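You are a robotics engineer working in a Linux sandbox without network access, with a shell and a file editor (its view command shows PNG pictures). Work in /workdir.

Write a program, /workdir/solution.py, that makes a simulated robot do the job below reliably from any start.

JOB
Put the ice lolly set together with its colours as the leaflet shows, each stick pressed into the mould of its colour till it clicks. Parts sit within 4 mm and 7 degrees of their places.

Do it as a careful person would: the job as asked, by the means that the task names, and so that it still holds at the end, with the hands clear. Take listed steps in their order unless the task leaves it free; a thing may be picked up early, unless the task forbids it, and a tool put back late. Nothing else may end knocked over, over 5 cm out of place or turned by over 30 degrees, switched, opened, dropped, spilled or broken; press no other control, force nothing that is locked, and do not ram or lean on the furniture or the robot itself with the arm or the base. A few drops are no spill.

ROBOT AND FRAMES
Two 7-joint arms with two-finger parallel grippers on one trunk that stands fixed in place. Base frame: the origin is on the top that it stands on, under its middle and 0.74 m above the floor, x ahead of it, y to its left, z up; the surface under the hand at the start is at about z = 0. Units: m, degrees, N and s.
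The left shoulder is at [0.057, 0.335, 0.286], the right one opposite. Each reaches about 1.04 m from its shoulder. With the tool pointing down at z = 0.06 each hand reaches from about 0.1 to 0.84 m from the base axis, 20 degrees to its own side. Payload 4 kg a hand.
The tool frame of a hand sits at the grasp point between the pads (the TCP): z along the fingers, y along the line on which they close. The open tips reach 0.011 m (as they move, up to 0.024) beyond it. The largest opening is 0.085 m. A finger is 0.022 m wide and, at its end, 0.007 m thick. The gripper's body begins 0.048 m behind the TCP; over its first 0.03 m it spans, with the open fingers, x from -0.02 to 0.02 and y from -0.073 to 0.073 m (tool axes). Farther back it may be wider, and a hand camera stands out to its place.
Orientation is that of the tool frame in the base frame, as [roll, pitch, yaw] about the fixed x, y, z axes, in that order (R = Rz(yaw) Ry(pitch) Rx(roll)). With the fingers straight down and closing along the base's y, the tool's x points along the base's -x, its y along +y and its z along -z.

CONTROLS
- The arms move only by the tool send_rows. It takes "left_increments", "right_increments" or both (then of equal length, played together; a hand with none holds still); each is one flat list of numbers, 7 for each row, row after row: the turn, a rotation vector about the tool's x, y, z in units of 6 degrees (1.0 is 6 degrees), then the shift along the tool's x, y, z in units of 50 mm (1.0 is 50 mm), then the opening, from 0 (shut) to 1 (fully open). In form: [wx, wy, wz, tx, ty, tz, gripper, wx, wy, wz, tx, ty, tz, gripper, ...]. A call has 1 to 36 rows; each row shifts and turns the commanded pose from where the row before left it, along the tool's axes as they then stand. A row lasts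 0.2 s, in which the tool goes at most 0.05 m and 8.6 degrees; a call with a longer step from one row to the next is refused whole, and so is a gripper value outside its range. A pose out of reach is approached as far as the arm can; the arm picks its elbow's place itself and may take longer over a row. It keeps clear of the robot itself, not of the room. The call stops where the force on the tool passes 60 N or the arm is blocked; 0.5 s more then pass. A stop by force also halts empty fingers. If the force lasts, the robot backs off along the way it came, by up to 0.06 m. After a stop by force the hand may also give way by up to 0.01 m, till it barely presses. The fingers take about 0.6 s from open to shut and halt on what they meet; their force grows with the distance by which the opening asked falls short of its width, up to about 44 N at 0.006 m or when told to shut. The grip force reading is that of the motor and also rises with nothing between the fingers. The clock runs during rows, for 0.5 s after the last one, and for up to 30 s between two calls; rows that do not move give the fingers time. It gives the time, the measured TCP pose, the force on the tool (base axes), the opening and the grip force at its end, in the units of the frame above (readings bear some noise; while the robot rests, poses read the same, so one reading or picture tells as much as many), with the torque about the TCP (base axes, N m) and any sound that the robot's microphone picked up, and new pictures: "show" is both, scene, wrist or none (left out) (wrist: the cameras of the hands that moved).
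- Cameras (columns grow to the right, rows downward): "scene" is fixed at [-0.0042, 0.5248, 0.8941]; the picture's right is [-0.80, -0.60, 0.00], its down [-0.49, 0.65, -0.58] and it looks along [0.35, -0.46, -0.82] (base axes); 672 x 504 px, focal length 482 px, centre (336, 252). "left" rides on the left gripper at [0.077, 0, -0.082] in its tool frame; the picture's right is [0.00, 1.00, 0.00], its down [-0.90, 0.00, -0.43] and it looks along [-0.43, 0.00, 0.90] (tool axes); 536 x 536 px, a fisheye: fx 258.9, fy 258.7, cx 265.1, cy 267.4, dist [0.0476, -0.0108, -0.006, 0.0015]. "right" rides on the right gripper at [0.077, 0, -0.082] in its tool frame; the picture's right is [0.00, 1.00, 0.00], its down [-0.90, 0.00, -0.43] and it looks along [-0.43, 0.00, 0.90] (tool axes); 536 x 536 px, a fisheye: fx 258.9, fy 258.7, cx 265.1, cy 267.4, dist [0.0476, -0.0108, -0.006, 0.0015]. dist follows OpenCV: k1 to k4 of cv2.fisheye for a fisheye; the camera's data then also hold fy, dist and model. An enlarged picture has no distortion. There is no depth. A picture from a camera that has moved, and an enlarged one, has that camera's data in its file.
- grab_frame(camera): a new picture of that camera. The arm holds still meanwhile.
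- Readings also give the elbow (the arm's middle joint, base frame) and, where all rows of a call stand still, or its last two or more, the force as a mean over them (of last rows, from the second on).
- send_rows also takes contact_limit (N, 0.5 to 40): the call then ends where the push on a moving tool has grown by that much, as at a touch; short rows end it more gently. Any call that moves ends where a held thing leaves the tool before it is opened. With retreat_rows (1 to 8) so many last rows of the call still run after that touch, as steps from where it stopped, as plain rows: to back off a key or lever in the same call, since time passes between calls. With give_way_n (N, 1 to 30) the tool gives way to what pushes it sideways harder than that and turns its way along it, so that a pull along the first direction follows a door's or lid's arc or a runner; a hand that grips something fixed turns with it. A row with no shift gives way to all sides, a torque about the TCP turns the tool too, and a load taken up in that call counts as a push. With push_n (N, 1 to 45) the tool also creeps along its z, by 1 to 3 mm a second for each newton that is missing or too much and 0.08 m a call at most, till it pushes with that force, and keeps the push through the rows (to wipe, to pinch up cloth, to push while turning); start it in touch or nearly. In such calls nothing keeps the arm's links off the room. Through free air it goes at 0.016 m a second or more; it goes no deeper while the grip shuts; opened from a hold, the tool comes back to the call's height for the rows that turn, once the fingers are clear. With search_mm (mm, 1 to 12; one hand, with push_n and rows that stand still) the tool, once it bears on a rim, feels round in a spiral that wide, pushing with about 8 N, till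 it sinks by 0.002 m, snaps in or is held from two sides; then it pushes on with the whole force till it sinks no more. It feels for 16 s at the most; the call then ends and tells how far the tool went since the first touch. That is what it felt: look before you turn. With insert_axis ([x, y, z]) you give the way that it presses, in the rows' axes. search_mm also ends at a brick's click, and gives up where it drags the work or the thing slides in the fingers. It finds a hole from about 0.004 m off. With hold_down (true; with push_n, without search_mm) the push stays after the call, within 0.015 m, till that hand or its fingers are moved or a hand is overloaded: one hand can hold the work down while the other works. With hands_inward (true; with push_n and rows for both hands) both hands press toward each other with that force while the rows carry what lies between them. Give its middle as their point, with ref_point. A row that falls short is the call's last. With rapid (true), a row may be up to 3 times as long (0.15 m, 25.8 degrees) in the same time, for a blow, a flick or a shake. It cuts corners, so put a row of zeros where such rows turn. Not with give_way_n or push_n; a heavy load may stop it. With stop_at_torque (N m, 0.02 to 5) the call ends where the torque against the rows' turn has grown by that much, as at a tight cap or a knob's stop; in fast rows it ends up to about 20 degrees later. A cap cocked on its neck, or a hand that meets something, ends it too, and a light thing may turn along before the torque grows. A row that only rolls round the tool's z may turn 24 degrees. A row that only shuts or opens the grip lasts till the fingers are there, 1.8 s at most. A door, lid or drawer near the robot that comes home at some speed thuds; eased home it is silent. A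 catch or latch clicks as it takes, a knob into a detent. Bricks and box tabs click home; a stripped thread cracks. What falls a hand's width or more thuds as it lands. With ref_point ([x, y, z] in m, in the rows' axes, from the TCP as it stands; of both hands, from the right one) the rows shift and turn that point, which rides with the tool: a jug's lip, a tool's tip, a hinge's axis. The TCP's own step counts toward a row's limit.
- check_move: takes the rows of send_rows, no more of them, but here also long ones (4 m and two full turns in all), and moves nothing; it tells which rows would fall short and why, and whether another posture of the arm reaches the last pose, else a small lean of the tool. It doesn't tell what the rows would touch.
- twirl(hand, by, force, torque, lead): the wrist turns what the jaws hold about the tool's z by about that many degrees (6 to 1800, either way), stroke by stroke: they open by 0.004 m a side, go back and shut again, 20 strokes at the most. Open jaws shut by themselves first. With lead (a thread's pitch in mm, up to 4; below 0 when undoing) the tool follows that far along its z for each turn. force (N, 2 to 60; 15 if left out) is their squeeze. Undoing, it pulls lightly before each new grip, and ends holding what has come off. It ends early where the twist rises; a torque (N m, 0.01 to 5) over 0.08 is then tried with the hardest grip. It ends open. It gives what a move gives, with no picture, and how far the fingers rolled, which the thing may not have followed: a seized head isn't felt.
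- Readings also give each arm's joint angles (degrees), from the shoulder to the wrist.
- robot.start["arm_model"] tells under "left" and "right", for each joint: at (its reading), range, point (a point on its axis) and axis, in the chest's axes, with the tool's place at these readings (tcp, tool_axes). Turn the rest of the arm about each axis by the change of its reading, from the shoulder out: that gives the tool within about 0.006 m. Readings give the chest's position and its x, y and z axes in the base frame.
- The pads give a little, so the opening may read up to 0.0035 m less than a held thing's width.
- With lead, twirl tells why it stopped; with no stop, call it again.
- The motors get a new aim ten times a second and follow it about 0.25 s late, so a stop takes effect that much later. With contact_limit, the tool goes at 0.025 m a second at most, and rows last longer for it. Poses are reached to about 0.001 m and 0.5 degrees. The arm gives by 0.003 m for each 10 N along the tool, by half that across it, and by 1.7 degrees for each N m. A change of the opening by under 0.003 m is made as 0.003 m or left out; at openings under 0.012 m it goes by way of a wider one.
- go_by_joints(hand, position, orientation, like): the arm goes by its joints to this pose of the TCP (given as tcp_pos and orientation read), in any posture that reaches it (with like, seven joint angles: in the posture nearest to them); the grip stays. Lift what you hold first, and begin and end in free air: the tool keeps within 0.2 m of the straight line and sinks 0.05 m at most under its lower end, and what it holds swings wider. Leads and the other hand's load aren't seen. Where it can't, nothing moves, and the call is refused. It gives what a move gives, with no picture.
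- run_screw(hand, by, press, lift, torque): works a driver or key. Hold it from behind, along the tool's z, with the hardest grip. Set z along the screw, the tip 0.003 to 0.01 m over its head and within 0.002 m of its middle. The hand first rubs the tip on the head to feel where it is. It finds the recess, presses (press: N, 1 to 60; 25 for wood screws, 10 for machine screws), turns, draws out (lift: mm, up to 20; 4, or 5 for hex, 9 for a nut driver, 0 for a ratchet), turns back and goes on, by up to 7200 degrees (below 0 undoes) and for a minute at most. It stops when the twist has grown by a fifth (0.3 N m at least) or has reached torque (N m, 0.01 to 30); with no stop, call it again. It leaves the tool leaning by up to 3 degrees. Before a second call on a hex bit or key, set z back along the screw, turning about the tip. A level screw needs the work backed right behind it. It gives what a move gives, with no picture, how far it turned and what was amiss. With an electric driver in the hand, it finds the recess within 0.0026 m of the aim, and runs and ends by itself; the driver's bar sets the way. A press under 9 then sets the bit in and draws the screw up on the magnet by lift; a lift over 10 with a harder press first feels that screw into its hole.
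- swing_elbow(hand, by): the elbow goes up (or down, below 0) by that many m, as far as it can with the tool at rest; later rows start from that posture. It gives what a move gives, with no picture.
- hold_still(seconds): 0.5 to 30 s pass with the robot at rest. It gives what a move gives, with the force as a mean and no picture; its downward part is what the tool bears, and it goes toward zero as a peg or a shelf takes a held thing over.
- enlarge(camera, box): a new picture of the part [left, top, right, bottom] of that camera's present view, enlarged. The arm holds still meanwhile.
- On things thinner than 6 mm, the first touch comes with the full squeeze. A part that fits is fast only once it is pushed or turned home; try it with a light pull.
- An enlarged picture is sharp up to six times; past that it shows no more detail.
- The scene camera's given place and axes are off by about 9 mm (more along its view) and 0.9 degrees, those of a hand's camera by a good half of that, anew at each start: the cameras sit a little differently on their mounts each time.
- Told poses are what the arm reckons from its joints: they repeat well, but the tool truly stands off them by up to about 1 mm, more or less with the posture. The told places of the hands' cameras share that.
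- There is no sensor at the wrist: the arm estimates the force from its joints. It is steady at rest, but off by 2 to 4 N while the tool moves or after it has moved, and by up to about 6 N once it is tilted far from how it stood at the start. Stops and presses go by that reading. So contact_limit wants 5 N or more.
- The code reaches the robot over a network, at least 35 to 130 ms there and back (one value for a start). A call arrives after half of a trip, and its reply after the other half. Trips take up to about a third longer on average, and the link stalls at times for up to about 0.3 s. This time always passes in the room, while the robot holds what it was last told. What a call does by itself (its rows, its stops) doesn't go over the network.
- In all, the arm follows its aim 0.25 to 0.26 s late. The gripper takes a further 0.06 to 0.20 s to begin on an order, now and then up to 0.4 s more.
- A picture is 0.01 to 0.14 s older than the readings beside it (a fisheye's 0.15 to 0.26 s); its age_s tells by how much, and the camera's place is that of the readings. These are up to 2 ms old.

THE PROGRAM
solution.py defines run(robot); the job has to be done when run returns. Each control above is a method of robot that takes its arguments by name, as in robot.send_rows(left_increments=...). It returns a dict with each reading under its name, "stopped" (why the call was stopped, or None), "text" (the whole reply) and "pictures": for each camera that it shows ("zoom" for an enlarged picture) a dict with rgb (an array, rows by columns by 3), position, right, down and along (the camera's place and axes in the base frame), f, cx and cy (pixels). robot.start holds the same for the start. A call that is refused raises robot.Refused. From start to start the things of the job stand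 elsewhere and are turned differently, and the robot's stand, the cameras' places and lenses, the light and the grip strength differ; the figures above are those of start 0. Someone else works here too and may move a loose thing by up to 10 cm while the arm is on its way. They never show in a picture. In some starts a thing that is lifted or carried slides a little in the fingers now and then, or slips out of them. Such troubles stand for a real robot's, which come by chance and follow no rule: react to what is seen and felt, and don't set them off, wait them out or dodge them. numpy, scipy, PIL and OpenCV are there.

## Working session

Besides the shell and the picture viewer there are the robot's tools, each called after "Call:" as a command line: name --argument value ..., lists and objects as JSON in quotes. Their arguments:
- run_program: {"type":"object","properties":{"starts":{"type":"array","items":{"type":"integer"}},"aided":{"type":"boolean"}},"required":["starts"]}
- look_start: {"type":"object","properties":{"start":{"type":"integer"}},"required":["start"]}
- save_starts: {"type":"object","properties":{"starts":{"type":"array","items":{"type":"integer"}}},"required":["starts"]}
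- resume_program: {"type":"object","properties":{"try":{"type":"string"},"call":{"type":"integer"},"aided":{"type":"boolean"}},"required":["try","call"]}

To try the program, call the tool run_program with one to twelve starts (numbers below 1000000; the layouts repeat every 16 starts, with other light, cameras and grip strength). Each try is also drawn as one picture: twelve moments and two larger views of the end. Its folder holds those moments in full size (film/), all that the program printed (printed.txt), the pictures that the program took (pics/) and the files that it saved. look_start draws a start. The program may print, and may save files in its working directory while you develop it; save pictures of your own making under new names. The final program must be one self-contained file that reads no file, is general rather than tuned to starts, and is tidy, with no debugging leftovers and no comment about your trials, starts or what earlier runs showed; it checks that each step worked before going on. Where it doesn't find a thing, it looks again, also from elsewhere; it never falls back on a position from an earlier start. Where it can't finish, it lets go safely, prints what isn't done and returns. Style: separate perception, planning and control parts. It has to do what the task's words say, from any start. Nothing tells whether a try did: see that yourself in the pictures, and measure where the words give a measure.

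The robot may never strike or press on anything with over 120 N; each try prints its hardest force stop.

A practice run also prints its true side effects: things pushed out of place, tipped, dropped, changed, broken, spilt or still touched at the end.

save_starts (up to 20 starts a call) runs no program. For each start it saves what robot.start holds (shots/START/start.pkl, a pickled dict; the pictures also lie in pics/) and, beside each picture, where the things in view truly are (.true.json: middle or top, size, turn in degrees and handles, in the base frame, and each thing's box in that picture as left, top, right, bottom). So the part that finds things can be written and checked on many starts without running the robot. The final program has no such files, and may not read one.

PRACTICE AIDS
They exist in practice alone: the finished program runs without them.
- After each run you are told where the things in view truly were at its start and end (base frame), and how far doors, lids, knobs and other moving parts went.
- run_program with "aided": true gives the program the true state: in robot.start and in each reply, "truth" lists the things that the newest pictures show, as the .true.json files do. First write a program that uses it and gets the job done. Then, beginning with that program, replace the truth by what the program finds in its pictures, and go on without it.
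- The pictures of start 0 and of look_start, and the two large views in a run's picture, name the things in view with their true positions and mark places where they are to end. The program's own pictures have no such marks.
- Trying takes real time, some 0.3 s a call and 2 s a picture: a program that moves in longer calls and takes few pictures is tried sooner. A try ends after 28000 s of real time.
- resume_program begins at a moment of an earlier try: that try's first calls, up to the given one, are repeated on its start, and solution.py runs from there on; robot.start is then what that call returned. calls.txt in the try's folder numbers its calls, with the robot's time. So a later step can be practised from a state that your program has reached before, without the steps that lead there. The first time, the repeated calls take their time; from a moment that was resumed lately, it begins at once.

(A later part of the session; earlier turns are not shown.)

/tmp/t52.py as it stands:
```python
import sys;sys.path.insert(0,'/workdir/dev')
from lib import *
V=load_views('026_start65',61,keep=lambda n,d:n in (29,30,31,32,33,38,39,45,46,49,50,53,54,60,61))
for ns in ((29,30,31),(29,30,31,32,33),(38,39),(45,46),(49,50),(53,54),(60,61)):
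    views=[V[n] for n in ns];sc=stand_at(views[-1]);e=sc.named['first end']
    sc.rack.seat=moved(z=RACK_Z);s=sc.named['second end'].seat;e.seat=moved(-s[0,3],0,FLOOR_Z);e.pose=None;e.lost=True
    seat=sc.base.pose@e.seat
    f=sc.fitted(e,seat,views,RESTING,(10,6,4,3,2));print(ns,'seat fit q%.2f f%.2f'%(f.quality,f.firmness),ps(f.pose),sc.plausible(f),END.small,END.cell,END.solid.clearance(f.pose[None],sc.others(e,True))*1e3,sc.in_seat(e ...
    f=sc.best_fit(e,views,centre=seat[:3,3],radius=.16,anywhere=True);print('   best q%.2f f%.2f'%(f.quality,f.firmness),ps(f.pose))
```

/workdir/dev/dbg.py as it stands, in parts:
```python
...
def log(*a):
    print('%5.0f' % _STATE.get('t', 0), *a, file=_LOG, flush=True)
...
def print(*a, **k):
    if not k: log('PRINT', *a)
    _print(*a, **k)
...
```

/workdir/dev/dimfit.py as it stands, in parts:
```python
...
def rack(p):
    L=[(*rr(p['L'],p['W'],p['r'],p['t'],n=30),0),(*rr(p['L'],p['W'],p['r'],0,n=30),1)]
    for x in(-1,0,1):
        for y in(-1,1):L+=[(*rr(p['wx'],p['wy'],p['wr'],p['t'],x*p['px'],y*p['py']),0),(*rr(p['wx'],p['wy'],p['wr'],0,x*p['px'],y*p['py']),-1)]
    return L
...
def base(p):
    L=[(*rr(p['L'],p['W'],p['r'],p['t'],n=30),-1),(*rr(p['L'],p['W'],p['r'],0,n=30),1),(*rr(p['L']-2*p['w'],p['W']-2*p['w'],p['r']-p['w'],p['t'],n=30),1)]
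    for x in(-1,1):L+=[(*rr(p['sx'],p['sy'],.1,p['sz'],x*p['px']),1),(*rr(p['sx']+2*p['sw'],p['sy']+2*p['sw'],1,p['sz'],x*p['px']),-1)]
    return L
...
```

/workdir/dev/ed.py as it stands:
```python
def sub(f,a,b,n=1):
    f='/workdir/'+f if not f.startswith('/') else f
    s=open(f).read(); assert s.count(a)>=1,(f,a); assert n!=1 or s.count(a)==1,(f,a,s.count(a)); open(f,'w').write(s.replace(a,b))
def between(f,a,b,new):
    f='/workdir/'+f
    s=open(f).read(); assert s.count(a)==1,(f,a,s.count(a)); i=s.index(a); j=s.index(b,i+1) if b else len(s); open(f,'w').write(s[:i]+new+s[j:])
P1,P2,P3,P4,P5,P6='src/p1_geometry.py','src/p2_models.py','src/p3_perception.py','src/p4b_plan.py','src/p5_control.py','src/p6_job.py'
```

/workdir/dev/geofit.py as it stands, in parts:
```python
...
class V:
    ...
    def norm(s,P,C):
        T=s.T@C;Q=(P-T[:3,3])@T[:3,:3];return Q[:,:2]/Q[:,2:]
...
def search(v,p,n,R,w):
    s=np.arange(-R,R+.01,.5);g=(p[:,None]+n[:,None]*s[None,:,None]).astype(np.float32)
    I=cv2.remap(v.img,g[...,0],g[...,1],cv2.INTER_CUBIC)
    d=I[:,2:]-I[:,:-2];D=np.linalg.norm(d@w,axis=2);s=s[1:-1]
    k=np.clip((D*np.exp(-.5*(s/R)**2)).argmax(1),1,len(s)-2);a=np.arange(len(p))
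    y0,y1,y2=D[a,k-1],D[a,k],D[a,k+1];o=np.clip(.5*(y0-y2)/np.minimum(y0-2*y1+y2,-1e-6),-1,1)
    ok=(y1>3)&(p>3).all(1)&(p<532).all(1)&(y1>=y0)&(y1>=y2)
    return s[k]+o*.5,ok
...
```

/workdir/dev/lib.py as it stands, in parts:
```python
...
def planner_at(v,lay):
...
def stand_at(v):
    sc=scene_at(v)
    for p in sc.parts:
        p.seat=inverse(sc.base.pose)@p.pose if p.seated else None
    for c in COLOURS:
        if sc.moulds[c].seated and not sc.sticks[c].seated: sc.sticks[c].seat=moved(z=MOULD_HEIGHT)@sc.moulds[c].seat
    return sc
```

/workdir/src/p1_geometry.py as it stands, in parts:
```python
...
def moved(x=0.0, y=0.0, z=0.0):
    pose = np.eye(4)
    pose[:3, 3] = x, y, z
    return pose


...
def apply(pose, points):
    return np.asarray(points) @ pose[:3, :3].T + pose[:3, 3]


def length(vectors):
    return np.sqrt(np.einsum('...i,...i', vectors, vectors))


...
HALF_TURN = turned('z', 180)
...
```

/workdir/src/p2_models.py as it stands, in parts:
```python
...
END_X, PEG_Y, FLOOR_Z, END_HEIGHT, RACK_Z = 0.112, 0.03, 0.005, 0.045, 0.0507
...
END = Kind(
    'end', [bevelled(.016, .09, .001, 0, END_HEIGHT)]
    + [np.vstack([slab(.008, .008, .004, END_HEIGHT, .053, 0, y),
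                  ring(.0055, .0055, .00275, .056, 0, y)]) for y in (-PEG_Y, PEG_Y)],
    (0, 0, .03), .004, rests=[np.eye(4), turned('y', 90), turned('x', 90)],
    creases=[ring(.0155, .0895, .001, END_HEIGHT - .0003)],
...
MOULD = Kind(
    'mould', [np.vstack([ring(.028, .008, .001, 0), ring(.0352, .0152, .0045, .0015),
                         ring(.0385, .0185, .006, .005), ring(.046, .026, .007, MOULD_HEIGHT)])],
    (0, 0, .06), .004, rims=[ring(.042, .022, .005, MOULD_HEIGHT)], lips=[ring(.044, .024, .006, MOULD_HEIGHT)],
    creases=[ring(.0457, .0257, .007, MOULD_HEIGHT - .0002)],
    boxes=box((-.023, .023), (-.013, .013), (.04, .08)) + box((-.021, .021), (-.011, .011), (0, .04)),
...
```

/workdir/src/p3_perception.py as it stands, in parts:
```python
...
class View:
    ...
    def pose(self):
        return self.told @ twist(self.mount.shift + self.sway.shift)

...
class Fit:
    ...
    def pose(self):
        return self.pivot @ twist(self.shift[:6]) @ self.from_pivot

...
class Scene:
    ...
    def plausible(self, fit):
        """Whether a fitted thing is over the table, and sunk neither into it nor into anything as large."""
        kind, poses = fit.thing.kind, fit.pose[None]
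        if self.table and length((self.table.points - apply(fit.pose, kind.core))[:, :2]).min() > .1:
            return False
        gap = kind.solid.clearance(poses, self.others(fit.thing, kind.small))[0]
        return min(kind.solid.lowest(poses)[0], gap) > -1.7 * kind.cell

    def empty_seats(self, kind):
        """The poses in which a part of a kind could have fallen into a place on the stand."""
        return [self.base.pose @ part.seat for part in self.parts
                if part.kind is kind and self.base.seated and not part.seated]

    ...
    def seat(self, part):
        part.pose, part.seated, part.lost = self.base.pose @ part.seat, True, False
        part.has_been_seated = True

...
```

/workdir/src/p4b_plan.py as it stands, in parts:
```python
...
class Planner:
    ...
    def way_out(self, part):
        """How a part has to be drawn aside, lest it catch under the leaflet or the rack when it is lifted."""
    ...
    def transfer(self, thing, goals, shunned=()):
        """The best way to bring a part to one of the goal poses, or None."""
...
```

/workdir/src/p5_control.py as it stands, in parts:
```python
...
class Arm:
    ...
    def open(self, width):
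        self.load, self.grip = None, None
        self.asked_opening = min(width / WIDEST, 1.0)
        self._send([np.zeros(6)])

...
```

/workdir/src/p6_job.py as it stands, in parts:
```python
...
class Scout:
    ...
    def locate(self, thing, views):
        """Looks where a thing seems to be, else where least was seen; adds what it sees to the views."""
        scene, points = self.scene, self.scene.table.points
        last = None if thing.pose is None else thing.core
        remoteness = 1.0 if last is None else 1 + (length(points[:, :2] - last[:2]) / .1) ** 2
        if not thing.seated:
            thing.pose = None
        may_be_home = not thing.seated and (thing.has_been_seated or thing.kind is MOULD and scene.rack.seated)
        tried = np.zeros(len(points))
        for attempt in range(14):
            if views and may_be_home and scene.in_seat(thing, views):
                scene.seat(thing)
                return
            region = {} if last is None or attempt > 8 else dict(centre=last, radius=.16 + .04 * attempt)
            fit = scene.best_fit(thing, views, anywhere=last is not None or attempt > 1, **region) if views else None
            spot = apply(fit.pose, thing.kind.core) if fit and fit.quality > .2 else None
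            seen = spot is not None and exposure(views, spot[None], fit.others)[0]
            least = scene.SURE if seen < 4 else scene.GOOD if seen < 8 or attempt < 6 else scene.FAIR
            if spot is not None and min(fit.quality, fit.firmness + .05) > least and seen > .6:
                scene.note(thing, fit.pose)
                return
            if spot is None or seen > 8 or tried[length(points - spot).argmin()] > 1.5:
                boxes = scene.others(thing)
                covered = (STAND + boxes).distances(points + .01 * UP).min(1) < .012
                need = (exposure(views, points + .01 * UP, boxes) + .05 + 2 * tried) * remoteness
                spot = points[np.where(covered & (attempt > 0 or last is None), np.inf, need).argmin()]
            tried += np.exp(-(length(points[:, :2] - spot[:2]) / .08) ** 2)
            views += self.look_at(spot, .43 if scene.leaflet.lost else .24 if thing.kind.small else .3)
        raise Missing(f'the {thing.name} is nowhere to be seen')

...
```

```bash
cd /workdir; cat > /tmp/e2.py <<'E'
exec(open('/workdir/dev/ed.py').read())
sub(P3,'''        """Whether a fitted thing is over the table, and sunk neither into it nor into anything as large."""
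        kind, poses = fit.thing.kind, fit.pose[None]
        if self.table and length((self.table.points - apply(fit.pose, kind.core))[:, :2]).min() > .1:
            return False
''','''        """Whether a fitted thing is in a seat, or over the table and sunk neither into it nor into anything as large."""
        kind, poses, core = fit.thing.kind, fit.pose[None], apply(fit.pose, fit.thing.kind.core)
        if any(length(apply(seat, kind.core) - core) < .003 for seat in self.empty_seats(kind)):
            return True
        if self.table and length((self.table.points - core)[:, :2]).min() > .1:
            return False
''')
sub(P3,'''"""Whether a fitted thing is in a seat, or over the table and sunk neither into it nor into anything as large."""''','''"""Whether a fitted thing is in a seat, or over the table and not sunk into it or anything as large."""''')
sub(P6,'''        may_be_home = not thing.seated and (thing.has_been_seated or thing.kind is MOULD and scene.rack.seated)
''','''        falls_home = scene.base.seated and thing.kind is (MOULD if scene.rack.seated else END)
        may_be_home = not thing.seated and (thing.has_been_seated or falls_home)
''')
E
python /tmp/e2.py; cat >> /tmp/t52.py <<'E'
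S,P=planner_at(V[61],65);S2=stand_at(V[61])
for t in S.parts: t.seat=S2.named[t.name].seat
e=S.named['first end'];s=S.named['second end'].seat;e.seat=moved(-s[0,3],0,FLOOR_Z);e.pose=f.pose;e.lost=False
p=P.transfer(e,[S.base.pose@e.seat@t for t in (np.eye(4),HALF_TURN)]);print(p and (p.cost,p.picking.hand),P.way_out(e))
E
OMP_NUM_THREADS=1 python /tmp/t52.py; cat src/p4b_plan.py
```

```text
(29, 30, 31) seat fit q0.83 f0.90 (249.1 250.1 5.2|-0.0 -0.0 175.4) True True 0.004 [-9.8] True
   best q0.83 f0.86 (249.0 250.2 5.9|-0.2 -0.3 175.3)
(29, 30, 31, 32, 33) seat fit q0.73 f0.73 (248.3 250.4 4.9|0.0 0.0 175.7) True True 0.004 [-10.1] True
   best q0.73 f0.73 (248.3 250.4 4.9|0.0 0.0 175.7)
(38, 39) seat fit q0.77 f0.77 (248.0 250.2 4.6|-0.0 0.0 175.3) True True 0.004 [-10.4] True
   best q0.77 f0.77 (248.0 250.2 4.6|-0.0 0.0 175.3)
(45, 46) seat fit q0.52 f0.94 (249.6 250.2 5.1|-0.0 -0.0 175.4) True True 0.004 [-9.9] True
   best q0.58 f0.52 (276.1 242.8 69.9|-177.9 45.8 -3.8)
(49, 50) seat fit q0.81 f0.90 (247.3 249.4 4.8|0.0 0.0 175.6) True True 0.004 [-10.2] True
   best q0.81 f0.89 (247.6 249.4 4.1|0.1 0.4 175.6)
(53, 54) seat fit q0.79 f0.83 (247.8 250.2 4.8|-0.0 0.0 175.5) True True 0.004 [-10.2] True
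   best q0.82 f0.85 (247.5 251.0 4.0|-1.4 -1.0 175.2)
(60, 61) seat fit q0.78 f0.89 (249.2 250.4 5.1|-0.0 0.0 175.7) True True 0.004 [-9.9] True
   best q0.78 f0.89 (249.2 250.4 5.1|-0.0 0.0 175.7)
(np.float64(1.1907947312708198), 'right') [0. 0. 0.]


# A tool pose with the posture that reaches it.
Stop = namedtuple('Stop', 'pose joints')
# A way to hold a part: the tool's pose in the part's frame, the part's width between the pads,
# the opening with which the fingers come, and how much less it is liked.
Grip = namedtuple('Grip', 'pose width opening penalty')
# A hand at a part: `pose` is the part's, `stop` is where the hand waits before it goes in.
Visit = namedtuple('Visit', 'cost hand grip pose stop')
# A hand-over: the giver's stop, and the taker's visit to the part that is held there.
Handover = namedtuple('Handover', 'cost stop taking')
# How a part gets to a goal: `picking` and `handover` are None where they are not needed.
Transfer = namedtuple('Transfer', 'cost picking handover placing')
# How shut fingers draw a part along: from a stop down to the tool pose that touches it, then by a way.
Drag = namedtuple('Drag', 'cost hand stop touch way')

OTHER = {'left': 'right', 'right': 'left'}
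SIDE = {'left': 1, 'right': -1}
BACK_OFF, PICK_LIFT, PLACE_LIFT, DRAG_LENGTH = 0.07, 0.08, 0.12, 0.06
RELEASE_SLACK, HANDOVER_SLACK = 0.008, 0.016
LINK_RADIUS = 0.052
# By how many degrees each joint strays from its straight way in the search for a way round.
STRAYING = (25, 20, 10, 20, 20, 20, 20)
SHARED_REACH = np.array([.38, 0, 0])


def pointing_down(position, yaw, lean=0.0):
    return moved(*position) @ turned('z', yaw) @ turned('y', -lean) @ POINTING_DOWN


def sweeping(width, opening):
    """The room that the hand takes while its fingers move between a width and an opening."""
    return gripper(opening).placed(moved(z=finger_reach(width) - finger_reach(opening)))


def backing_off(grip):
    """The tool's poses in the part's frame as it leaves a grip."""
    return np.array([grip.pose @ moved(z=-back) for back in (0, BACK_OFF / 2, BACK_OFF)])


@functools.cache
def grips_of(kind):
    """All the ways to hold a part that leave the hand clear of it."""
    grips = []
    for pinch in kind.pinches:
        across = Z_AXIS if pinch.axis[2] == 0 else X_AXIS
        centred = framed(pinch.point, across, pinch.axis)
        for depth, slack, skew in itertools.product(pinch.depths, (.022, .011), pinch.skews):
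            poses = np.array([centred @ turned('y', angle) @ turned('z', flip) @ turned('x', skew)
                              @ moved(z=depth - finger_reach(pinch.width))
                              for angle in range(0, 360, 15) for flip in (0, 180)])
            clear = gripper(pinch.width + .005 + abs(skew) * .0004).clearance(poses, kind.solid) > .001
            penalty = pinch.penalty + (slack < .02) + (depth < pinch.depths[0]) + abs(skew) / 4
            grips += [Grip(pose, pinch.width, pinch.width + slack, penalty) for pose in poses[clear]]
    return grips


class Planner:
    """Chooses hands, grips, viewpoints and paths among the things as they were last seen."""

    def __init__(self, start, arms, things):
        self.arms, self.things = arms, things
        self.linkages = {hand: Linkage(start, hand) for hand in arms}
        self.parking = {hand: Stop(arm.pose, arm.joints) for hand, arm in arms.items()}
        self.chance = np.random.default_rng(0)

    def arm_boxes(self, hand, stop=None):
        """An arm at a stop, or as it stands."""
        arm, linkage = self.arms[hand], self.linkages[hand]
        tool, joints = stop or (arm.pose, arm.joints)
        elbow = linkage.forward(joints[None])[0][0]
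        chain = [linkage.shoulder, elbow, *apply(tool, np.outer([-linkage.HAND, -.21], UP))]
        boxes = gripper(WIDEST if stop else arm.width).placed(tool)
        for first, last in zip(chain, chain[1:]):
            boxes += Boxes(framed((first + last) / 2, last - first, np.array([.1, 1, .01])),
                           [.047, .047, length(last - first) / 2 + .04])
        return boxes

    def obstacles(self, but=None):
        return STAND + boxes_of(thing for thing in self.things if thing is not but)

    def with_other_parked(self, hand, but=None):
        return self.obstacles(but) + self.arm_boxes(OTHER[hand], self.parking[OTHER[hand]])

    def arm_gaps(self, hand, joints, obstacles):
        """The gap between the obstacles and the arm's links, for each posture."""
        linkage = self.linkages[hand]
        elbows, wrists, tools = linkage.forward(joints)
        flange = tools[:, :3, 3] - .2 * tools[:, :3, 2]
        points = ([linkage.shoulder + share * (elbows - linkage.shoulder) for share in (.45, .65, .85)]
                  + [elbows + share * (wrists - elbows) for share in (0, .25, .5, .75, 1)]
                  + [(wrists + flange) / 2, flange])
        points = np.stack(points, axis=1)
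        return np.minimum(obstacles.distances(points).min((1, 2)), points[..., 2].min(1)) - LINK_RADIUS

    def rate(self, hand, strokes, body, obstacles, margin):
        """For strokes of tool poses: their cost, infinite where barred, and their first postures."""
        count, steps = strokes.shape[:2]
        joints, strain = self.linkages[hand].postures(strokes.reshape(-1, 4, 4))
        joints, strain = joints.reshape(count, steps, -1, 7), strain.reshape(count, steps, -1).max(1)
        strain[np.abs(joints - joints[:, :1])[..., [3, 4, 5, 6]].max((1, 3)) > 50] = np.inf
        strain += np.abs(joints[:, 0] - self.arms[hand].joints).max(-1) / 500
        hand_gaps = np.zeros(count)
        reached = np.flatnonzero(np.isfinite(strain.min(1)))
        tools = strokes[reached].reshape(-1, 4, 4)
        hand_gaps[reached] = np.minimum(body.clearance(tools, obstacles),
                                        2 * body.lowest(tools)).reshape(-1, steps).min(1)
        strain[hand_gaps < margin] = np.inf
        costs, firsts = np.full(count, np.inf), np.zeros((count, 7))
        for swivel in np.argsort(strain, axis=1).T:
            open_ = np.flatnonzero(np.isinf(costs) & np.isfinite(strain[np.arange(count), swivel]))
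            if not len(open_):
                break
            postures = joints[open_, :, swivel[open_]]
            gaps = self.arm_gaps(hand, postures.reshape(-1, 7), obstacles).reshape(-1, steps).min(1)
            crowding = 3 * np.exp(-hand_gaps[open_] / .005) + 2 * np.exp(-np.maximum(gaps, 0) / .02)
            costs[open_] = np.where(gaps > .012, strain[open_, swivel[open_]] + crowding, np.inf)
            firsts[open_] = postures[:, 0]
        return costs, firsts

    def best_stop(self, hand, poses, extra=0.0, obstacles=None):
        """The best of several free-standing tool poses, or None."""
        poses = np.array(poses)
        costs, joints = self.rate(hand, poses[:, None], self.arms[hand].body(),
                                  obstacles or self.with_other_parked(hand), margin=.015)
        best = (costs + extra).argmin()
        return Stop(poses[best], joints[best]) if np.isfinite(costs[best]) else None

    def choose_parking(self, spread):
        """Folds each arm high up before its shoulder, turned outward by as much as there is room."""
        for hand, linkage in self.linkages.items():
            turns = SIDE[hand] * np.linspace(spread, 0, 4)
            poses = [moved(*linkage.shoulder[:2]) @ turned('z', turn) @ pointing_down((.3, 0, .4), 180)
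                     for turn in turns]
            self.parking[hand] = (self.best_stop(hand, poses, np.arange(4) * .3, self.obstacles())
                                  or self.parking[hand])

    def viewpoint(self, hand, point, height, shunned=()):
        """A stop from which the hand's camera sees a point from about a height, away from some places."""
        poses, extra = [], []
        toward = unit((self.linkages[hand].shoulder - point) * [1, 1, 0])
        for yaw, rise, nearer, aside, lean in itertools.product(
                range(0, 360, 45), (0, .07, .14), (-.08, 0, .08, .16, .24), (-.08, 0, .08), (0, .5)):
            eye = point * [1, 1, 0] + (height + rise) * UP + nearer * toward + aside * np.cross(UP, toward)
            pose = twist([*eye, *lean * np.cross(UP, toward)]) @ pointing_down((0, 0, 0), yaw) @ moved(*-CAMERA_PLACE)
            askance = angle_between(point - eye, pose[:3, :3] @ [-.2, 0, 1])
            if askance < 35 and all(length((eye - place)[:2]) > .09 for place in shunned):
                poses.append(pose)
                extra.append(12 * length(eye - point) + askance / 40 + lean)
        return self.best_stop(hand, poses, np.array(extra)) if poses else None

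    def raised(self, hand, stop):
        """Stops above another, in much the same posture."""
        linkage = self.linkages[hand]
        toward = unit((linkage.shoulder - stop.pose[:3, 3]) * [1, 1, 0])
        poses = np.array([moved(*(rise * UP + nearer * toward)) @ stop.pose for rise, nearer
                          in itertools.product((0, .06, .12, .2, .28), (0, .09, -.09)) if rise or nearer])
        joints, strain = linkage.postures(poses)
        change = np.abs(joints - stop.joints).max(-1)
        costs = np.where(change < 100, strain + change / 30, np.inf)
        return [Stop(pose, postures[cost.argmin()])
                for pose, postures, cost in zip(poses, joints, costs) if np.isfinite(cost.min())]

    def route(self, hand, goal):
        """Stops that lead the arm by its joints to a goal, over or round whatever is in the way.

        The quickest chain of stops is taken, and its legs are made dearer if they prove too tight.
        """
        arm, linkage = self.arms[hand], self.linkages[hand]
        body, ends = arm.body(), (Stop(arm.pose, arm.joints), goal)
        obstacles = self.obstacles(arm.load) + self.arm_boxes(OTHER[hand])

        def gaps(joints, tools):
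            return np.minimum.reduce([body.clearance(tools, obstacles), body.lowest(tools),
                                      self.arm_gaps(hand, joints, obstacles)])

        end_gaps = [gaps(end.joints[None], end.pose[None])[0] for end in ends]

        def shortfall(first, last):
            shares = np.linspace(0, 1, 4 + int(np.abs(last.joints - first.joints).max() / 3))[:, None]
            joints = first.joints + shares * (last.joints - first.joints)
            tools = linkage.forward(joints)[2]
            tools[:, :3, 3] += (1 - shares) * (first.pose[:3, 3] - tools[0, :3, 3])
            wanted = np.min([gap - .003 + .15 * length(tools[:, :3, 3] - end.pose[:3, 3])
                             for gap, end in zip(end_gaps, ends)], axis=0, initial=.025)
            return (wanted - gaps(joints, tools)).max(initial=0)

        strays = np.clip(np.linspace(arm.joints, goal.joints, 120) + self.chance.normal(0, STRAYING, (120, 7)),
                         *(linkage.limits + [15, -15]).T)
        tools = linkage.forward(strays)[2]
        clear = (gaps(strays, tools) > .028) & (body.lowest(tools) > .1)
        stops = [*ends, *self.raised(hand, ends[0]), *self.raised(hand, goal)]
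        tolls = np.repeat([8, 30], [len(stops), clear.sum()])
        stops += map(Stop, tools[clear], strays[clear])
        postures = np.array([stop.joints for stop in stops])
        costs = np.abs(postures[:, None] - postures).max(-1) + tolls[:, None] + tolls
        shortfalls = {}
        while len(shortfalls) < 400:
            before, legs, here = dijkstra(costs, indices=1, return_predecessors=True)[1], [], 0
            while here != 1:
                legs.append((here, before[here]))
                here = before[here]
            leg = next((leg for leg in (legs[-1], *legs) if leg not in shortfalls), None)
            if leg is None:
                if max(map(shortfalls.get, legs)) > .012:
                    break
                return [stop for first, last in legs for stop in self.straightened(hand, stops[first], stops[last])]
            shortfalls[leg] = shortfall(stops[leg[0]], stops[leg[1]])
            if shortfalls[leg] > 0:
                costs[[number for number in leg if number > 1]] += 8
                costs[leg[::-1]] += 100 + 1e5 * shortfalls[leg]
        raise Barred(f'there is no clear way for the {hand} arm')

    def straightened(self, hand, first, last):
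        """The end of a leg, after as many stops along it as keep each piece fairly straight."""
        joints = np.linspace(first.joints, last.joints, 9)
        tools = self.linkages[hand].forward(joints)[2]
        places = tools[:, :3, 3]
        if (length(places - np.linspace(places[0], places[-1], 9)).max() < .15
                and places[:, 2].min() > places[[0, -1], 2].min() - .035):
            return [last]
        middle = Stop(tools[4], joints[4])
        return self.straightened(hand, first, middle) + self.straightened(hand, middle, last)

    def way_out(self, part):
        """How a part has to be drawn aside, lest it catch under the leaflet or the rack when it is lifted."""
        overhead = boxes_of(thing for thing in self.things
                            if thing.kind in (LEAFLET, RACK) and thing.top > part.top + .005)
        rises = np.arange(.01, .2, .02)

        def gap(shifts):
            poses = np.array([moved(*shift) for shift in shifts]) @ part.pose
            return part.kind.solid.clearance(poses, overhead, .01).min()

        def merit(way):
            return gap(way + np.outer(rises, UP)) + gap(np.outer((.25, .5, .75), way)) - .05 * length(way)

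        if gap(np.outer(rises, UP)) > .002:
            return np.zeros(3)
        return max((turned('z', yaw)[:3, :3] @ (reach, 0, .008)
                    for reach in (.02, .04, .06, .09) for yaw in range(0, 360, 30)), key=merit)

    def visits(self, hand, thing, pose, grips, placing, margin=.002):
        """For each grip, the visit by which the hand picks the part at a pose or places it there."""
        tools = pose @ np.array([grip.pose for grip in grips])
        lean = angle_between(tools[:, :3, 2], -UP)
        lift, steepest, aside = (PLACE_LIFT, 47, 0) if placing else (PICK_LIFT, 62, self.way_out(thing))
        along = [tools @ moved(z=-back) for back in (BACK_OFF, BACK_OFF / 2, BACK_OFF / 5)]
        above = [moved(*aside + rise * UP) @ tools for rise in (lift, lift / 3)]
        strokes = np.stack((above + along if placing else along + above) + [tools], axis=1)
        obstacles = self.with_other_parked(hand, but=thing)
        sizes = [(grip.width, grip.width + RELEASE_SLACK if placing else grip.opening) for grip in grips]
        visits = [None] * len(grips)
        for size in set(sizes):
            chosen = [n for n, other in enumerate(sizes) if other == size and lean[n] < steepest]
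            if chosen:
                rated = self.rate(hand, strokes[chosen], sweeping(*size), obstacles, margin)
                for n, cost, joints in zip(chosen, *rated):
                    if np.isfinite(cost):
                        cost += (lean[n] / (20 if placing else 30)) ** 2 + grips[n].penalty / 2
                        visits[n] = Visit(cost, hand, grips[n], pose, Stop(strokes[n, 0], joints))
        return visits

    def still_works(self, hand, thing, pose, grip, placing):
        """Whether a planned visit can go ahead, now that the part is better seen."""
        return self.visits(hand, thing, pose, [grip], placing, margin=0.0)[0] is not None

    def stop_beside(self, hand, stop, pose):
        """A stop to the side of another, from which the camera sees past the held rack."""
        return self.best_stop(hand, [moved(*(aside * pose[:3, 1] + rise * UP)) @ stop.pose
                                     for aside in (-.2, .2) for rise in (0, .04)])

    @staticmethod
    def hands_fit(held, taken, margin):
        """Whether one hand can come to its grip on a part, and the other then leave its own."""
        def clears(moving, opening, still):
            return sweeping(moving.width, opening).clearance(
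                backing_off(moving), gripper(still.width).placed(still.pose)).min() > margin

        return clears(taken, taken.opening, held) and clears(held, held.width + HANDOVER_SLACK, taken)

    def handover(self, thing, giver, held, taken):
        """Where a hand that holds a part by one grip can offer it for the other's grip, or None."""
        taker, first, second = OTHER[giver], held.pose[:3, 2], taken.pose[:3, 2]
        if not 55 < angle_between(first, second) < 140 or not self.hands_fit(held, taken, .006):
            return None
        way_in, way_out = backing_off(taken)[::-1], backing_off(held)
        taking, giving = sweeping(taken.width, taken.opening), sweeping(held.width, held.width + HANDOVER_SLACK)
        between = framed((held.pose[:3, 3] + taken.pose[:3, 3]) / 2, first + second, first - second)
        level = framed((0, 0, 0), -UP, -SIDE[giver] * Y_AXIS) @ inverse(between)
        turns = np.array([turned('z', yaw) @ turned('x', tilt) @ level
                          for yaw in (-50, -25, 0, 25, 50) for tilt in (-15, 0, 15)])
        places = np.array([moved(*place) for place in itertools.product(
            (.26, .38, .5), (-.24, -.12, 0, .12, .24), (.13, .17, .22))])
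        poses = (places[:, None] @ turns).reshape(-1, 4, 4)
        obstacles = self.obstacles(but=thing)
        load = thing.kind.solid.placed(inverse(held.pose))
        give, give_joints = self.rate(giver, poses[:, None] @ way_out[::2], giving + load, obstacles, .025)
        poses, give, give_joints = (array[np.isfinite(give)] for array in (poses, give, give_joints))
        if not len(poses):
            return None
        take, take_joints = self.rate(taker, poses[:, None] @ way_in[::2], taking, obstacles, .025)
        beneath = obstacles.distances(poses[:, :3, 3] * [1, 1, 0]).min(1)
        costs = give + take + 8 * poses[:, 2, 3] + np.exp(-beneath / .05)
        for best in np.argsort(costs)[:min(10, np.isfinite(costs).sum())]:
            stop = Stop(poses[best] @ held.pose, give_joints[best])
            if self.arm_gaps(taker, take_joints[best][None], self.arm_boxes(giver, stop))[0] > .04:
                waiting = Stop(poses[best] @ way_in[0], take_joints[best])
                return Handover(costs[best] / 2 + 2, stop, Visit(0.0, taker, taken, poses[best], waiting))
        return None

    def transfer(self, thing, goals, shunned=()):
        """The best way to bring a part to one of the goal poses, or None."""
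        holder = next((arm for arm in self.arms.values() if arm.load is thing), None)
        grips = grips_of(thing.kind) + ([holder.grip] if holder else [])
        placings = {hand: [min(filter(None, visits), key=lambda visit: visit.cost, default=None)
                           for visits in zip(*(self.visits(hand, thing, goal, grips, True) for goal in goals))]
                    for hand in self.arms}
        if holder:
            sources = [(0.0, holder.hand, len(grips) - 1, None)]
        else:
            sources = [(visit.cost + 2 * sum(hand == bad.hand and difference(visit.grip.pose, bad.grip.pose)[1] < 20
                                             for bad in shunned), hand, number, visit)
                       for hand in self.arms
                       for number, visit in enumerate(self.visits(hand, thing, thing.pose, grips, False)) if visit]
        plans = [Transfer(cost + placings[hand][number].cost, picking, None, placings[hand][number])
                 for cost, hand, number, picking in sources if placings[hand][number]]
        best = min(plans, key=lambda plan: plan.cost, default=None)
        pairs = sorted(((source[0] + placing.cost, source, placing) for source in sources
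                        for placing in placings[OTHER[source[1]]] if placing), key=lambda pair: pair[0])
        found = 0
        for cost, (_, hand, number, picking), placing in pairs[:1500]:
            if found == 4 or best and best.cost < cost + 3:
                break
            handover = self.handover(thing, hand, grips[number], placing.grip)
            found += handover is not None
            if handover and (best is None or cost + handover.cost < best.cost):
                best = Transfer(cost + handover.cost, picking, handover, placing)
        return best

    def clutter(self, table, but):
        """All that is known to stand on the table, and whatever else was seen there."""
        points = table.points[~table.bare]
        return self.obstacles(but) + Boxes([moved(*point) for point in points], np.full((len(points), 3), .01))

    @staticmethod
    def free_spots(table):
        return table.points[table.bare & (length(table.points - SHARED_REACH) < .42)][::3]

    def free_places(self, thing, rest, table):
        """Poses in which a part could be laid aside on bare table, best in reach of both hands."""
        spots = self.free_spots(table)
        outline_box = bounding([apply(rest, thing.kind.points)])
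        poses = np.array([moved(*spot) @ turned('z', yaw) for spot in spots for yaw in range(0, 360, 45)])
        room = outline_box.clearance(poses, self.clutter(table, thing), .05)
        merit = room - .1 * length(poses[:, :3, 3] - SHARED_REACH) - .03 * length(poses[:, :3, 3] - thing.core)
        places = []
        for best in np.argsort(-merit):
            if room[best] > .015 and all(distance > .08 or angle > 50 for distance, angle in
                                         (difference(poses[best], place) for place in places)):
                places.append(poses[best])
                if len(places) == 14:
                    break
        return [place @ rest @ twin for place in places for twin in (np.eye(4), HALF_TURN)]

    def drag(self, thing, table):
        """The best way to draw a hemmed-in part into the open, or None."""
        ways = np.array([DRAG_LENGTH * turned('z', yaw)[:3, 0] for yaw in range(0, 360, 20)])
        room = sum(thing.kind.solid.clearance(np.array([moved(*share * way) for way in ways]) @ thing.pose,
                                              self.clutter(table, thing), .04) for share in (.3, .6, 1))
        merit = room - .2 * length(thing.core + ways - SHARED_REACH)
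        point = apply(thing.pose, np.array(thing.kind.pinches[0].point))
        touches = np.array([pointing_down(point, yaw, lean) @ moved(z=-finger_reach(0))
                            for yaw in range(0, 360, 30) for lean in (0, -20, 20)])
        drags = []
        for hand, best in itertools.product(self.arms, np.argsort(-merit)[:5]):
            path = [moved(z=PICK_LIFT), moved(z=PICK_LIFT / 3), *(moved(*share * ways[best]) for share in (0, .5, 1))]
            strokes = np.array(path) @ touches[:, None]
            costs, joints = self.rate(hand, strokes, gripper(0), self.with_other_parked(hand, but=thing), .003)
            costs += angle_between(touches[:, :3, 2], -UP) / 20 - 100 * merit[best]
            drags += [Drag(costs[n], hand, Stop(strokes[n, 0], joints[n]), touches[n], ways[best])
                      for n in np.flatnonzero(np.isfinite(costs))]
        return min(drags, key=lambda drag: drag.cost, default=None)

    def shedding_stop(self, hand, table):
        """A stop over bare table from which the held part, lowered, has least far to tip."""
        arm, poses, extra = self.arms[hand], [], []
        body, core = arm.body(), apply(inverse(arm.grip.pose), arm.load.kind.core)
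        spots = self.free_spots(table)
        room = np.minimum(self.clutter(table, arm.load).distances(spots + .02 * UP).min(1), .12)
        merit = room - .1 * length(spots - SHARED_REACH)
        for yaw, lean in itertools.product(range(0, 360, 45), (0, -30, 30, -55, 55)):
            pose = pointing_down((0, 0, 0), yaw, lean)
            pose = moved(*-apply(pose, core)[:2], -body.lowest(pose[None])[0]) @ pose
            steady = arm.load.kind.at_rest(pose @ inverse(arm.grip.pose)) is not None
            for best in np.argsort(-merit)[:36:3]:
                poses.append(moved(*spots[best]) @ pose)
                extra.append((0 if steady else 60 * apply(pose, core)[2]) + abs(lean) / 60 - 40 * merit[best])
        strokes = np.array([moved(z=rise) for rise in (.1, .05, .01)]) @ np.array(poses)[:, None]
        costs, joints = self.rate(hand, strokes, body, self.with_other_parked(hand, but=arm.load), .008)
        best = (costs + extra).argmin()
        if np.isinf(costs[best]):
            raise Trouble(f'there is no room to set the {arm.load.name} down')
        return Stop(strokes[best, 0], joints[best])
```

```bash
cd /workdir; cat > /tmp/t53.py <<'E'
import glob,re,numpy as np
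pat=re.compile(r'seated (.*) v(\d+) q(\S+) f(\S+) n(\d+) .*shift \[(.*)\]')
def verdict(f,name):
    q,s=f
    if q>.5: return bool(np.hypot(*s[:2])<(4.5 if 'end' in name else 7) and -8<s[2]<4 and np.linalg.norm(s[3:6])<7)
    return False if q<.25 else None
tot=0
for fn in sorted(glob.glob('runs/02[0-6]_*/log.txt')):
    L=open(fn).read().split('\n')
    for i in range(len(L)-1):
        a,b=pat.search(L[i]),pat.search(L[i+1])
        if a and b and a[1]==b[1] and a[2]==b[2]:
            t,l=[(float(m[3]),np.array(m[6].split(),float)) for m in (a,b)]
            sunk=l[1][2]<-3;tot+=1
            old=verdict(t if sunk or t[0]>=l[0]-.06 else l,a[1]);new=verdict(l if l[0]>t[0]+.12 and not sunk else t,a[1])
            if old!=new and False in (old,new): print(fn[5:-8],a[1],'v'+a[2],old,new,t[0],t[1][:6],l[0],l[1][:6])
print(tot)
E
python /tmp/t53.py
```

```text
023_start34 second end v22 False True 0.77 [ 1.9  0.8  1.2 -0.1  0.5  0.2] 0.85 [ 2.6  0.8  4.2 -0.9 -4.   0.5]
023_start36 first end v56 False True 0.57 [-1.2 -0.4  0.3  0.6  0.4  1. ] 0.67 [-1.9 -1.2  6.7  0.3  2.7 -0. ]
023_start40 second end v62 False None 0.45 [ 2.6  1.2 -0.5 -0.1  0.3  0. ] 0.54 [ 2.8  9.5 -2.1  2.5 -5.5 -0.9]
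023_start42 second end v26 False True 0.71 [ 1.8 -0.6  0.9 -0.2 -0.1  0.2] 0.8 [ 4.5 -0.7  3.9 -0.2 -1.6  0.4]
023_start42 purple mould v329 False None 0.44 [ 0.8 -0.3 -1.2 -0.  -1.3 -0.9] 0.52 [ 2.2 -0.6 -2.5  0.  -7.  -1.8]
025_start53 green mould v167 False True 0.56 [ 0.2  6.2 -0.7 -2.4 -0.3  0.9] 0.67 [  0.4   3.6   0.8 -11.   -1.9   0.6]
025_start53 green mould v169 False True 0.56 [ 0.5  6.8  1.3 -1.5 -0.4  1.4] 0.65 [ 1.4  5.1  1.6 -6.9 -3.2  1. ]
026_start60 green mould v132 False None 0.44 [ 1.  -0.9 -0.6  0.1 -1.8  0.3] 0.54 [ 2.5 -0.4  0.1  1.7 -6.9  1.7]
026_start60 blue mould v132 False None 0.45 [ 0.2  0.2 -1.   0.3 -0.7  1.6] 0.53 [ 2.   1.7 -0.1  5.3 -7.   1.6]
026_start60 purple mould v132 False None 0.43 [-0.8  0.9 -0.6  0.9 -0.4 -1.3] 0.51 [ 0.2  2.6  0.6  7.6 -2.5 -2.9]
026_start65 orange stick v170 False None 0.44 [ 0.1 -3.9  1.9 -0.2 -0.   0.5] 0.52 [-0.9 -3.   3.8 -5.4 -4.8  0.4]
2099
```

```bash
cd /workdir; f(){ n=$(grep -n "seated $2 v$3 " runs/$1/log.txt | head -1 | cut -d: -f1); echo "== $1"; sed -n "$((n-$4)),$((n+$5))p" runs/$1/log.txt | cut -c1-165; }; f 025_start53 "green mould" 167 4 14; f 023_start36 "first end" 56 4 8; f 023_start34 "second end" 22 3 7;  f 023_start42 "second end" 26 3 7
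```

```text
== 025_start53
 1271    seated orange mould v167 q0.81 f0.82 n289 (241.6 124.7 5.8|1.0 -0.1 -177.5) shift [-1.   0.5  0.7 -1.   0.   0.5  0. ] 
 1271    seated orange mould v167 q0.82 f0.83 n288 (241.4 124.6 5.9|1.1 -0.2 -177.6) shift [-1.   0.5  0.9 -1.1  0.2  0.5  0. ] 
 1271    seated yellow mould v167 q0.78 f0.80 n269 (176.8 122.8 5.5|0.1 0.7 -178.1) shift [-0.5 -0.1  0.5 -0.  -0.7 -0.   0. ] 
 1271    seated yellow mould v167 q0.77 f0.78 n269 (178.1 122.8 5.5|0.1 1.6 -177.6) shift [-0.2 -0.1  0.5 -0.1 -1.6  0.5 -0. ] 
 1271    seated green mould v167 q0.56 f0.65 n278 (306.9 197.1 4.4|2.4 0.2 -177.1) shift [ 0.2  6.2 -0.7 -2.4 -0.3  0.9 -0.2] 
 1271    seated green mould v167 q0.67 f0.79 n273 (308.7 185.6 6.9|11.0 1.4 -177.3) shift [  0.4   3.6   0.8 -11.   -1.9   0.6  -0.2] 
 1271    seated blue mould v167 q0.62 f0.71 n265 (240.1 193.6 4.1|1.6 -0.1 -178.8) shift [-0.2  4.  -0.9 -1.6  0.1 -0.7 -0.1] 
 1271    seated blue mould v167 q0.63 f0.69 n266 (239.0 184.5 5.7|8.2 -1.1 -179.0) shift [-0.3  2.   0.1 -8.3  0.9 -0.9 -0.1] 
 1271    seated purple mould v167 q0.69 f0.82 n247 (173.4 188.6 5.3|0.8 0.1 -178.4) shift [-1.   0.5  0.2 -0.8 -0.1 -0.3 -0.2] 
 1271    seated purple mould v167 q0.67 f0.81 n245 (176.2 185.4 5.3|3.2 1.9 -177.5) shift [-0.3 -0.3  0.1 -3.1 -2.1  0.5 -0.3] 
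 1271 LOCATE green mould
 1271  look_at [300. 200.   0.]
 1276    DOUBT green stick v168 q0.00 f0.29 n41 (403.5 -37.3 57.5|-11.3 -0.2 88.3) shift [ 1.2  5.5  0.   0.   0.  -1.2  0.2] 
 1276   ABSENT v168 ['green stick']
 1282    DOUBT orange stick v169 q0.00 f0.09 n54 (500.9 227.3 123.3|68.9 -0.3 -6.1) shift [ 1.4 -1.1 -0.   0.  -0.  -4.2 -0. ] 
 1282   ABSENT v169 ['orange stick']
 1282    seated green mould v169 q0.56 f0.75 n235 (307.3 198.7 6.4|1.5 0.4 -176.6) shift [ 0.5  6.8  1.3 -1.5 -0.4  1.4  0.1] 
 1282    seated green mould v169 q0.65 f0.80 n245 (311.1 191.3 7.1|7.0 2.9 -176.8) shift [ 1.4  5.1  1.6 -6.9 -3.2  1.   0.1] 
 1282    best green mould v169 q0.72 f0.86 n234 (312.0 185.6 8.2|11.2 3.5 -177.2) shift [  1.1  -3.7   1.6 -11.   -4.1  -1.    0. ] 1.9s
== 023_start36
  323    seated first end v54 q0.39 f0.35 n21 (192.7 -77.8 4.6|0.1 0.0 -2.6) shift [ 0.6 -0.3 -0.4  0.1  0.  -0.1 -0.1] 
  323    seated first end v54 q0.39 f0.58 n18 (192.7 -77.6 2.6|0.9 -0.0 -2.0) shift [ 0.5 -0.5 -2.4  0.9 -0.1  0.4 -0.1] 
  323    best first end v54 q0.52 f0.68 n43 (194.0 -85.3 43.5|-29.2 82.5 -27.0) shift [ 3.9  2.2 -3.4 -0.1  1.3 -0.4  0. ] 2.9s
  323  look_at [223.8 -84.   46.9]
  334    seated first end v56 q0.57 f0.42 n154 (190.8 -77.7 5.3|0.6 0.4 -1.5) shift [-1.2 -0.4  0.3  0.6  0.4  1.   0.4] 
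  334    seated first end v56 q0.67 f0.67 n161 (188.8 -78.6 11.8|0.2 2.7 -2.5) shift [-1.9 -1.2  6.7  0.3  2.7 -0.   0.3] 
  334    best first end v56 q0.75 f0.64 n231 (195.5 -78.0 11.8|-1.4 6.7 177.0) shift [ -1.9   1.2 -18.2   1.1  -6.7  -1.    0. ] 4.3s
  334   TRUTH stand end ([0.191, -0.078, 0.033], 178.0, 0) mine (195.5 -78.0 11.8|-1.4 6.7 177.0)
  334 LOCATE second end
  334    seated second end v56 q0.84 f0.91 n148 (416.5 -87.9 2.5|-0.1 -0.1 -2.6) shift [ 0.5 -0.6 -2.5 -0.1 -0.1 -0.1 -0.3] 
  334    seated second end v56 q0.84 f0.94 n147 (416.6 -88.0 2.2|0.0 -0.3 -2.6) shift [ 0.5 -0.8 -2.8  0.  -0.3 -0.1 -0.2] 
  334   TRUTH stand end ([0.191, -0.078, 0.033], 178.0, 0) mine (416.0 -87.2 5.0|0.0 0.0 -2.5)
  334 PLAN #188 first end ('0.9', 'left p0 lean7 pen0', None, 'left p0 lean0 pen0') 0.1s
== 023_start34
  134    #52 send r {'contact_limit': 6.0} [306.5 133.3  51.2] F [-0.5 -0.9  3.7] w16.1 row 13 : 
  134   inserted True [ 0.2  0.2 -0. ]
  137    refit base v22 q0.92 f0.91 n391 (309.1 21.5 0.2|0.0 -0.1 -89.8) shift [-0.5  0.1  0.2 -0.1 -0.   0.   0.3] 
  137    seated second end v22 q0.77 f0.80 n191 (310.3 134.3 6.2|-0.5 -0.1 -89.6) shift [ 1.9  0.8  1.2 -0.1  0.5  0.2  0.2] 
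  137    seated second end v22 q0.85 f0.91 n192 (313.3 133.8 9.2|4.0 -0.9 -89.3) shift [ 2.6  0.8  4.2 -0.9 -4.   0.5  0.3] 
  137 PRINT Trying again: the second end does not sit in its place.
  137 LOCATE second end
  137  look_at [300. 140.   0.]
  142    seated second end v24 q0.84 f0.92 n148 (309.9 133.8 4.7|0.2 -0.4 -89.8) shift [ 1.1  0.5 -0.3 -0.4 -0.2 -0.   0.2] 
  142    seated second end v24 q0.76 f0.69 n123 (311.8 134.1 6.4|1.8 -0.2 -89.5) shift [ 2.1  0.7  1.4 -0.2 -1.8  0.3  0.1] 
  142   TRUTH stand end ([0.537, 0.043, 0.028], 52.0, 0) mine (308.7 133.5 5.0|0.0 0.0 -89.8)
== 023_start42
  169    #61 send l {'contact_limit': 6.0} [246.8 290.2  51.6] F [-1.3  0.9  3.9] w16.0 row 11 : 
  169   inserted True [-0.1 -0.2  0.6]
  172    refit base v26 q0.86 f0.80 n415 (227.4 179.6 -0.4|-0.0 0.0 -98.2) shift [-0.4  0.2 -0.4  0.   0.   0.   0.3] 
  172    seated second end v26 q0.71 f0.74 n183 (245.2 289.8 5.9|0.1 -0.2 -98.0) shift [ 1.8 -0.6  0.9 -0.2 -0.1  0.2  0.2] 
  172    seated second end v26 q0.80 f0.82 n206 (248.8 289.6 8.9|1.7 0.0 -97.9) shift [ 4.5 -0.7  3.9 -0.2 -1.6  0.4  0. ] 
  172 PLAN #65 first end ('1.0', 'right p0 lean0 pen0', None, 'right p0 lean0 pen0') 0.2s
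  184    refit first end v28 q0.85 f0.72 n200 (344.4 83.6 -0.1|0.1 0.0 6.4) shift [ 0.6 -0.5 -0.1  0.1  0.  -0.4  0.2] 
  188    refit first end v30 q0.91 f0.85 n415 (344.4 83.6 -0.4|0.2 0.0 6.3) shift [ 0.1 -0.1 -0.4  0.2  0.1 -0.   0.3] 
  192    #78 send r {'contact_limit': 6.0} [343.8  83.7  45.3] F [ 0.1 -1.2  1.1] w38.4 
  196 PLAN #80 first end ('0.5', None, None, 'right p0 lean0 pen0') 0.1s
  201    held first end v32 q0.82 f0.89 n181 (212.5 69.5 124.6|-0.2 0.1 82.4) shift [-0.7  1.6  0.6  0.3 -0.3 -0.5 -0. ] 0.8s
```

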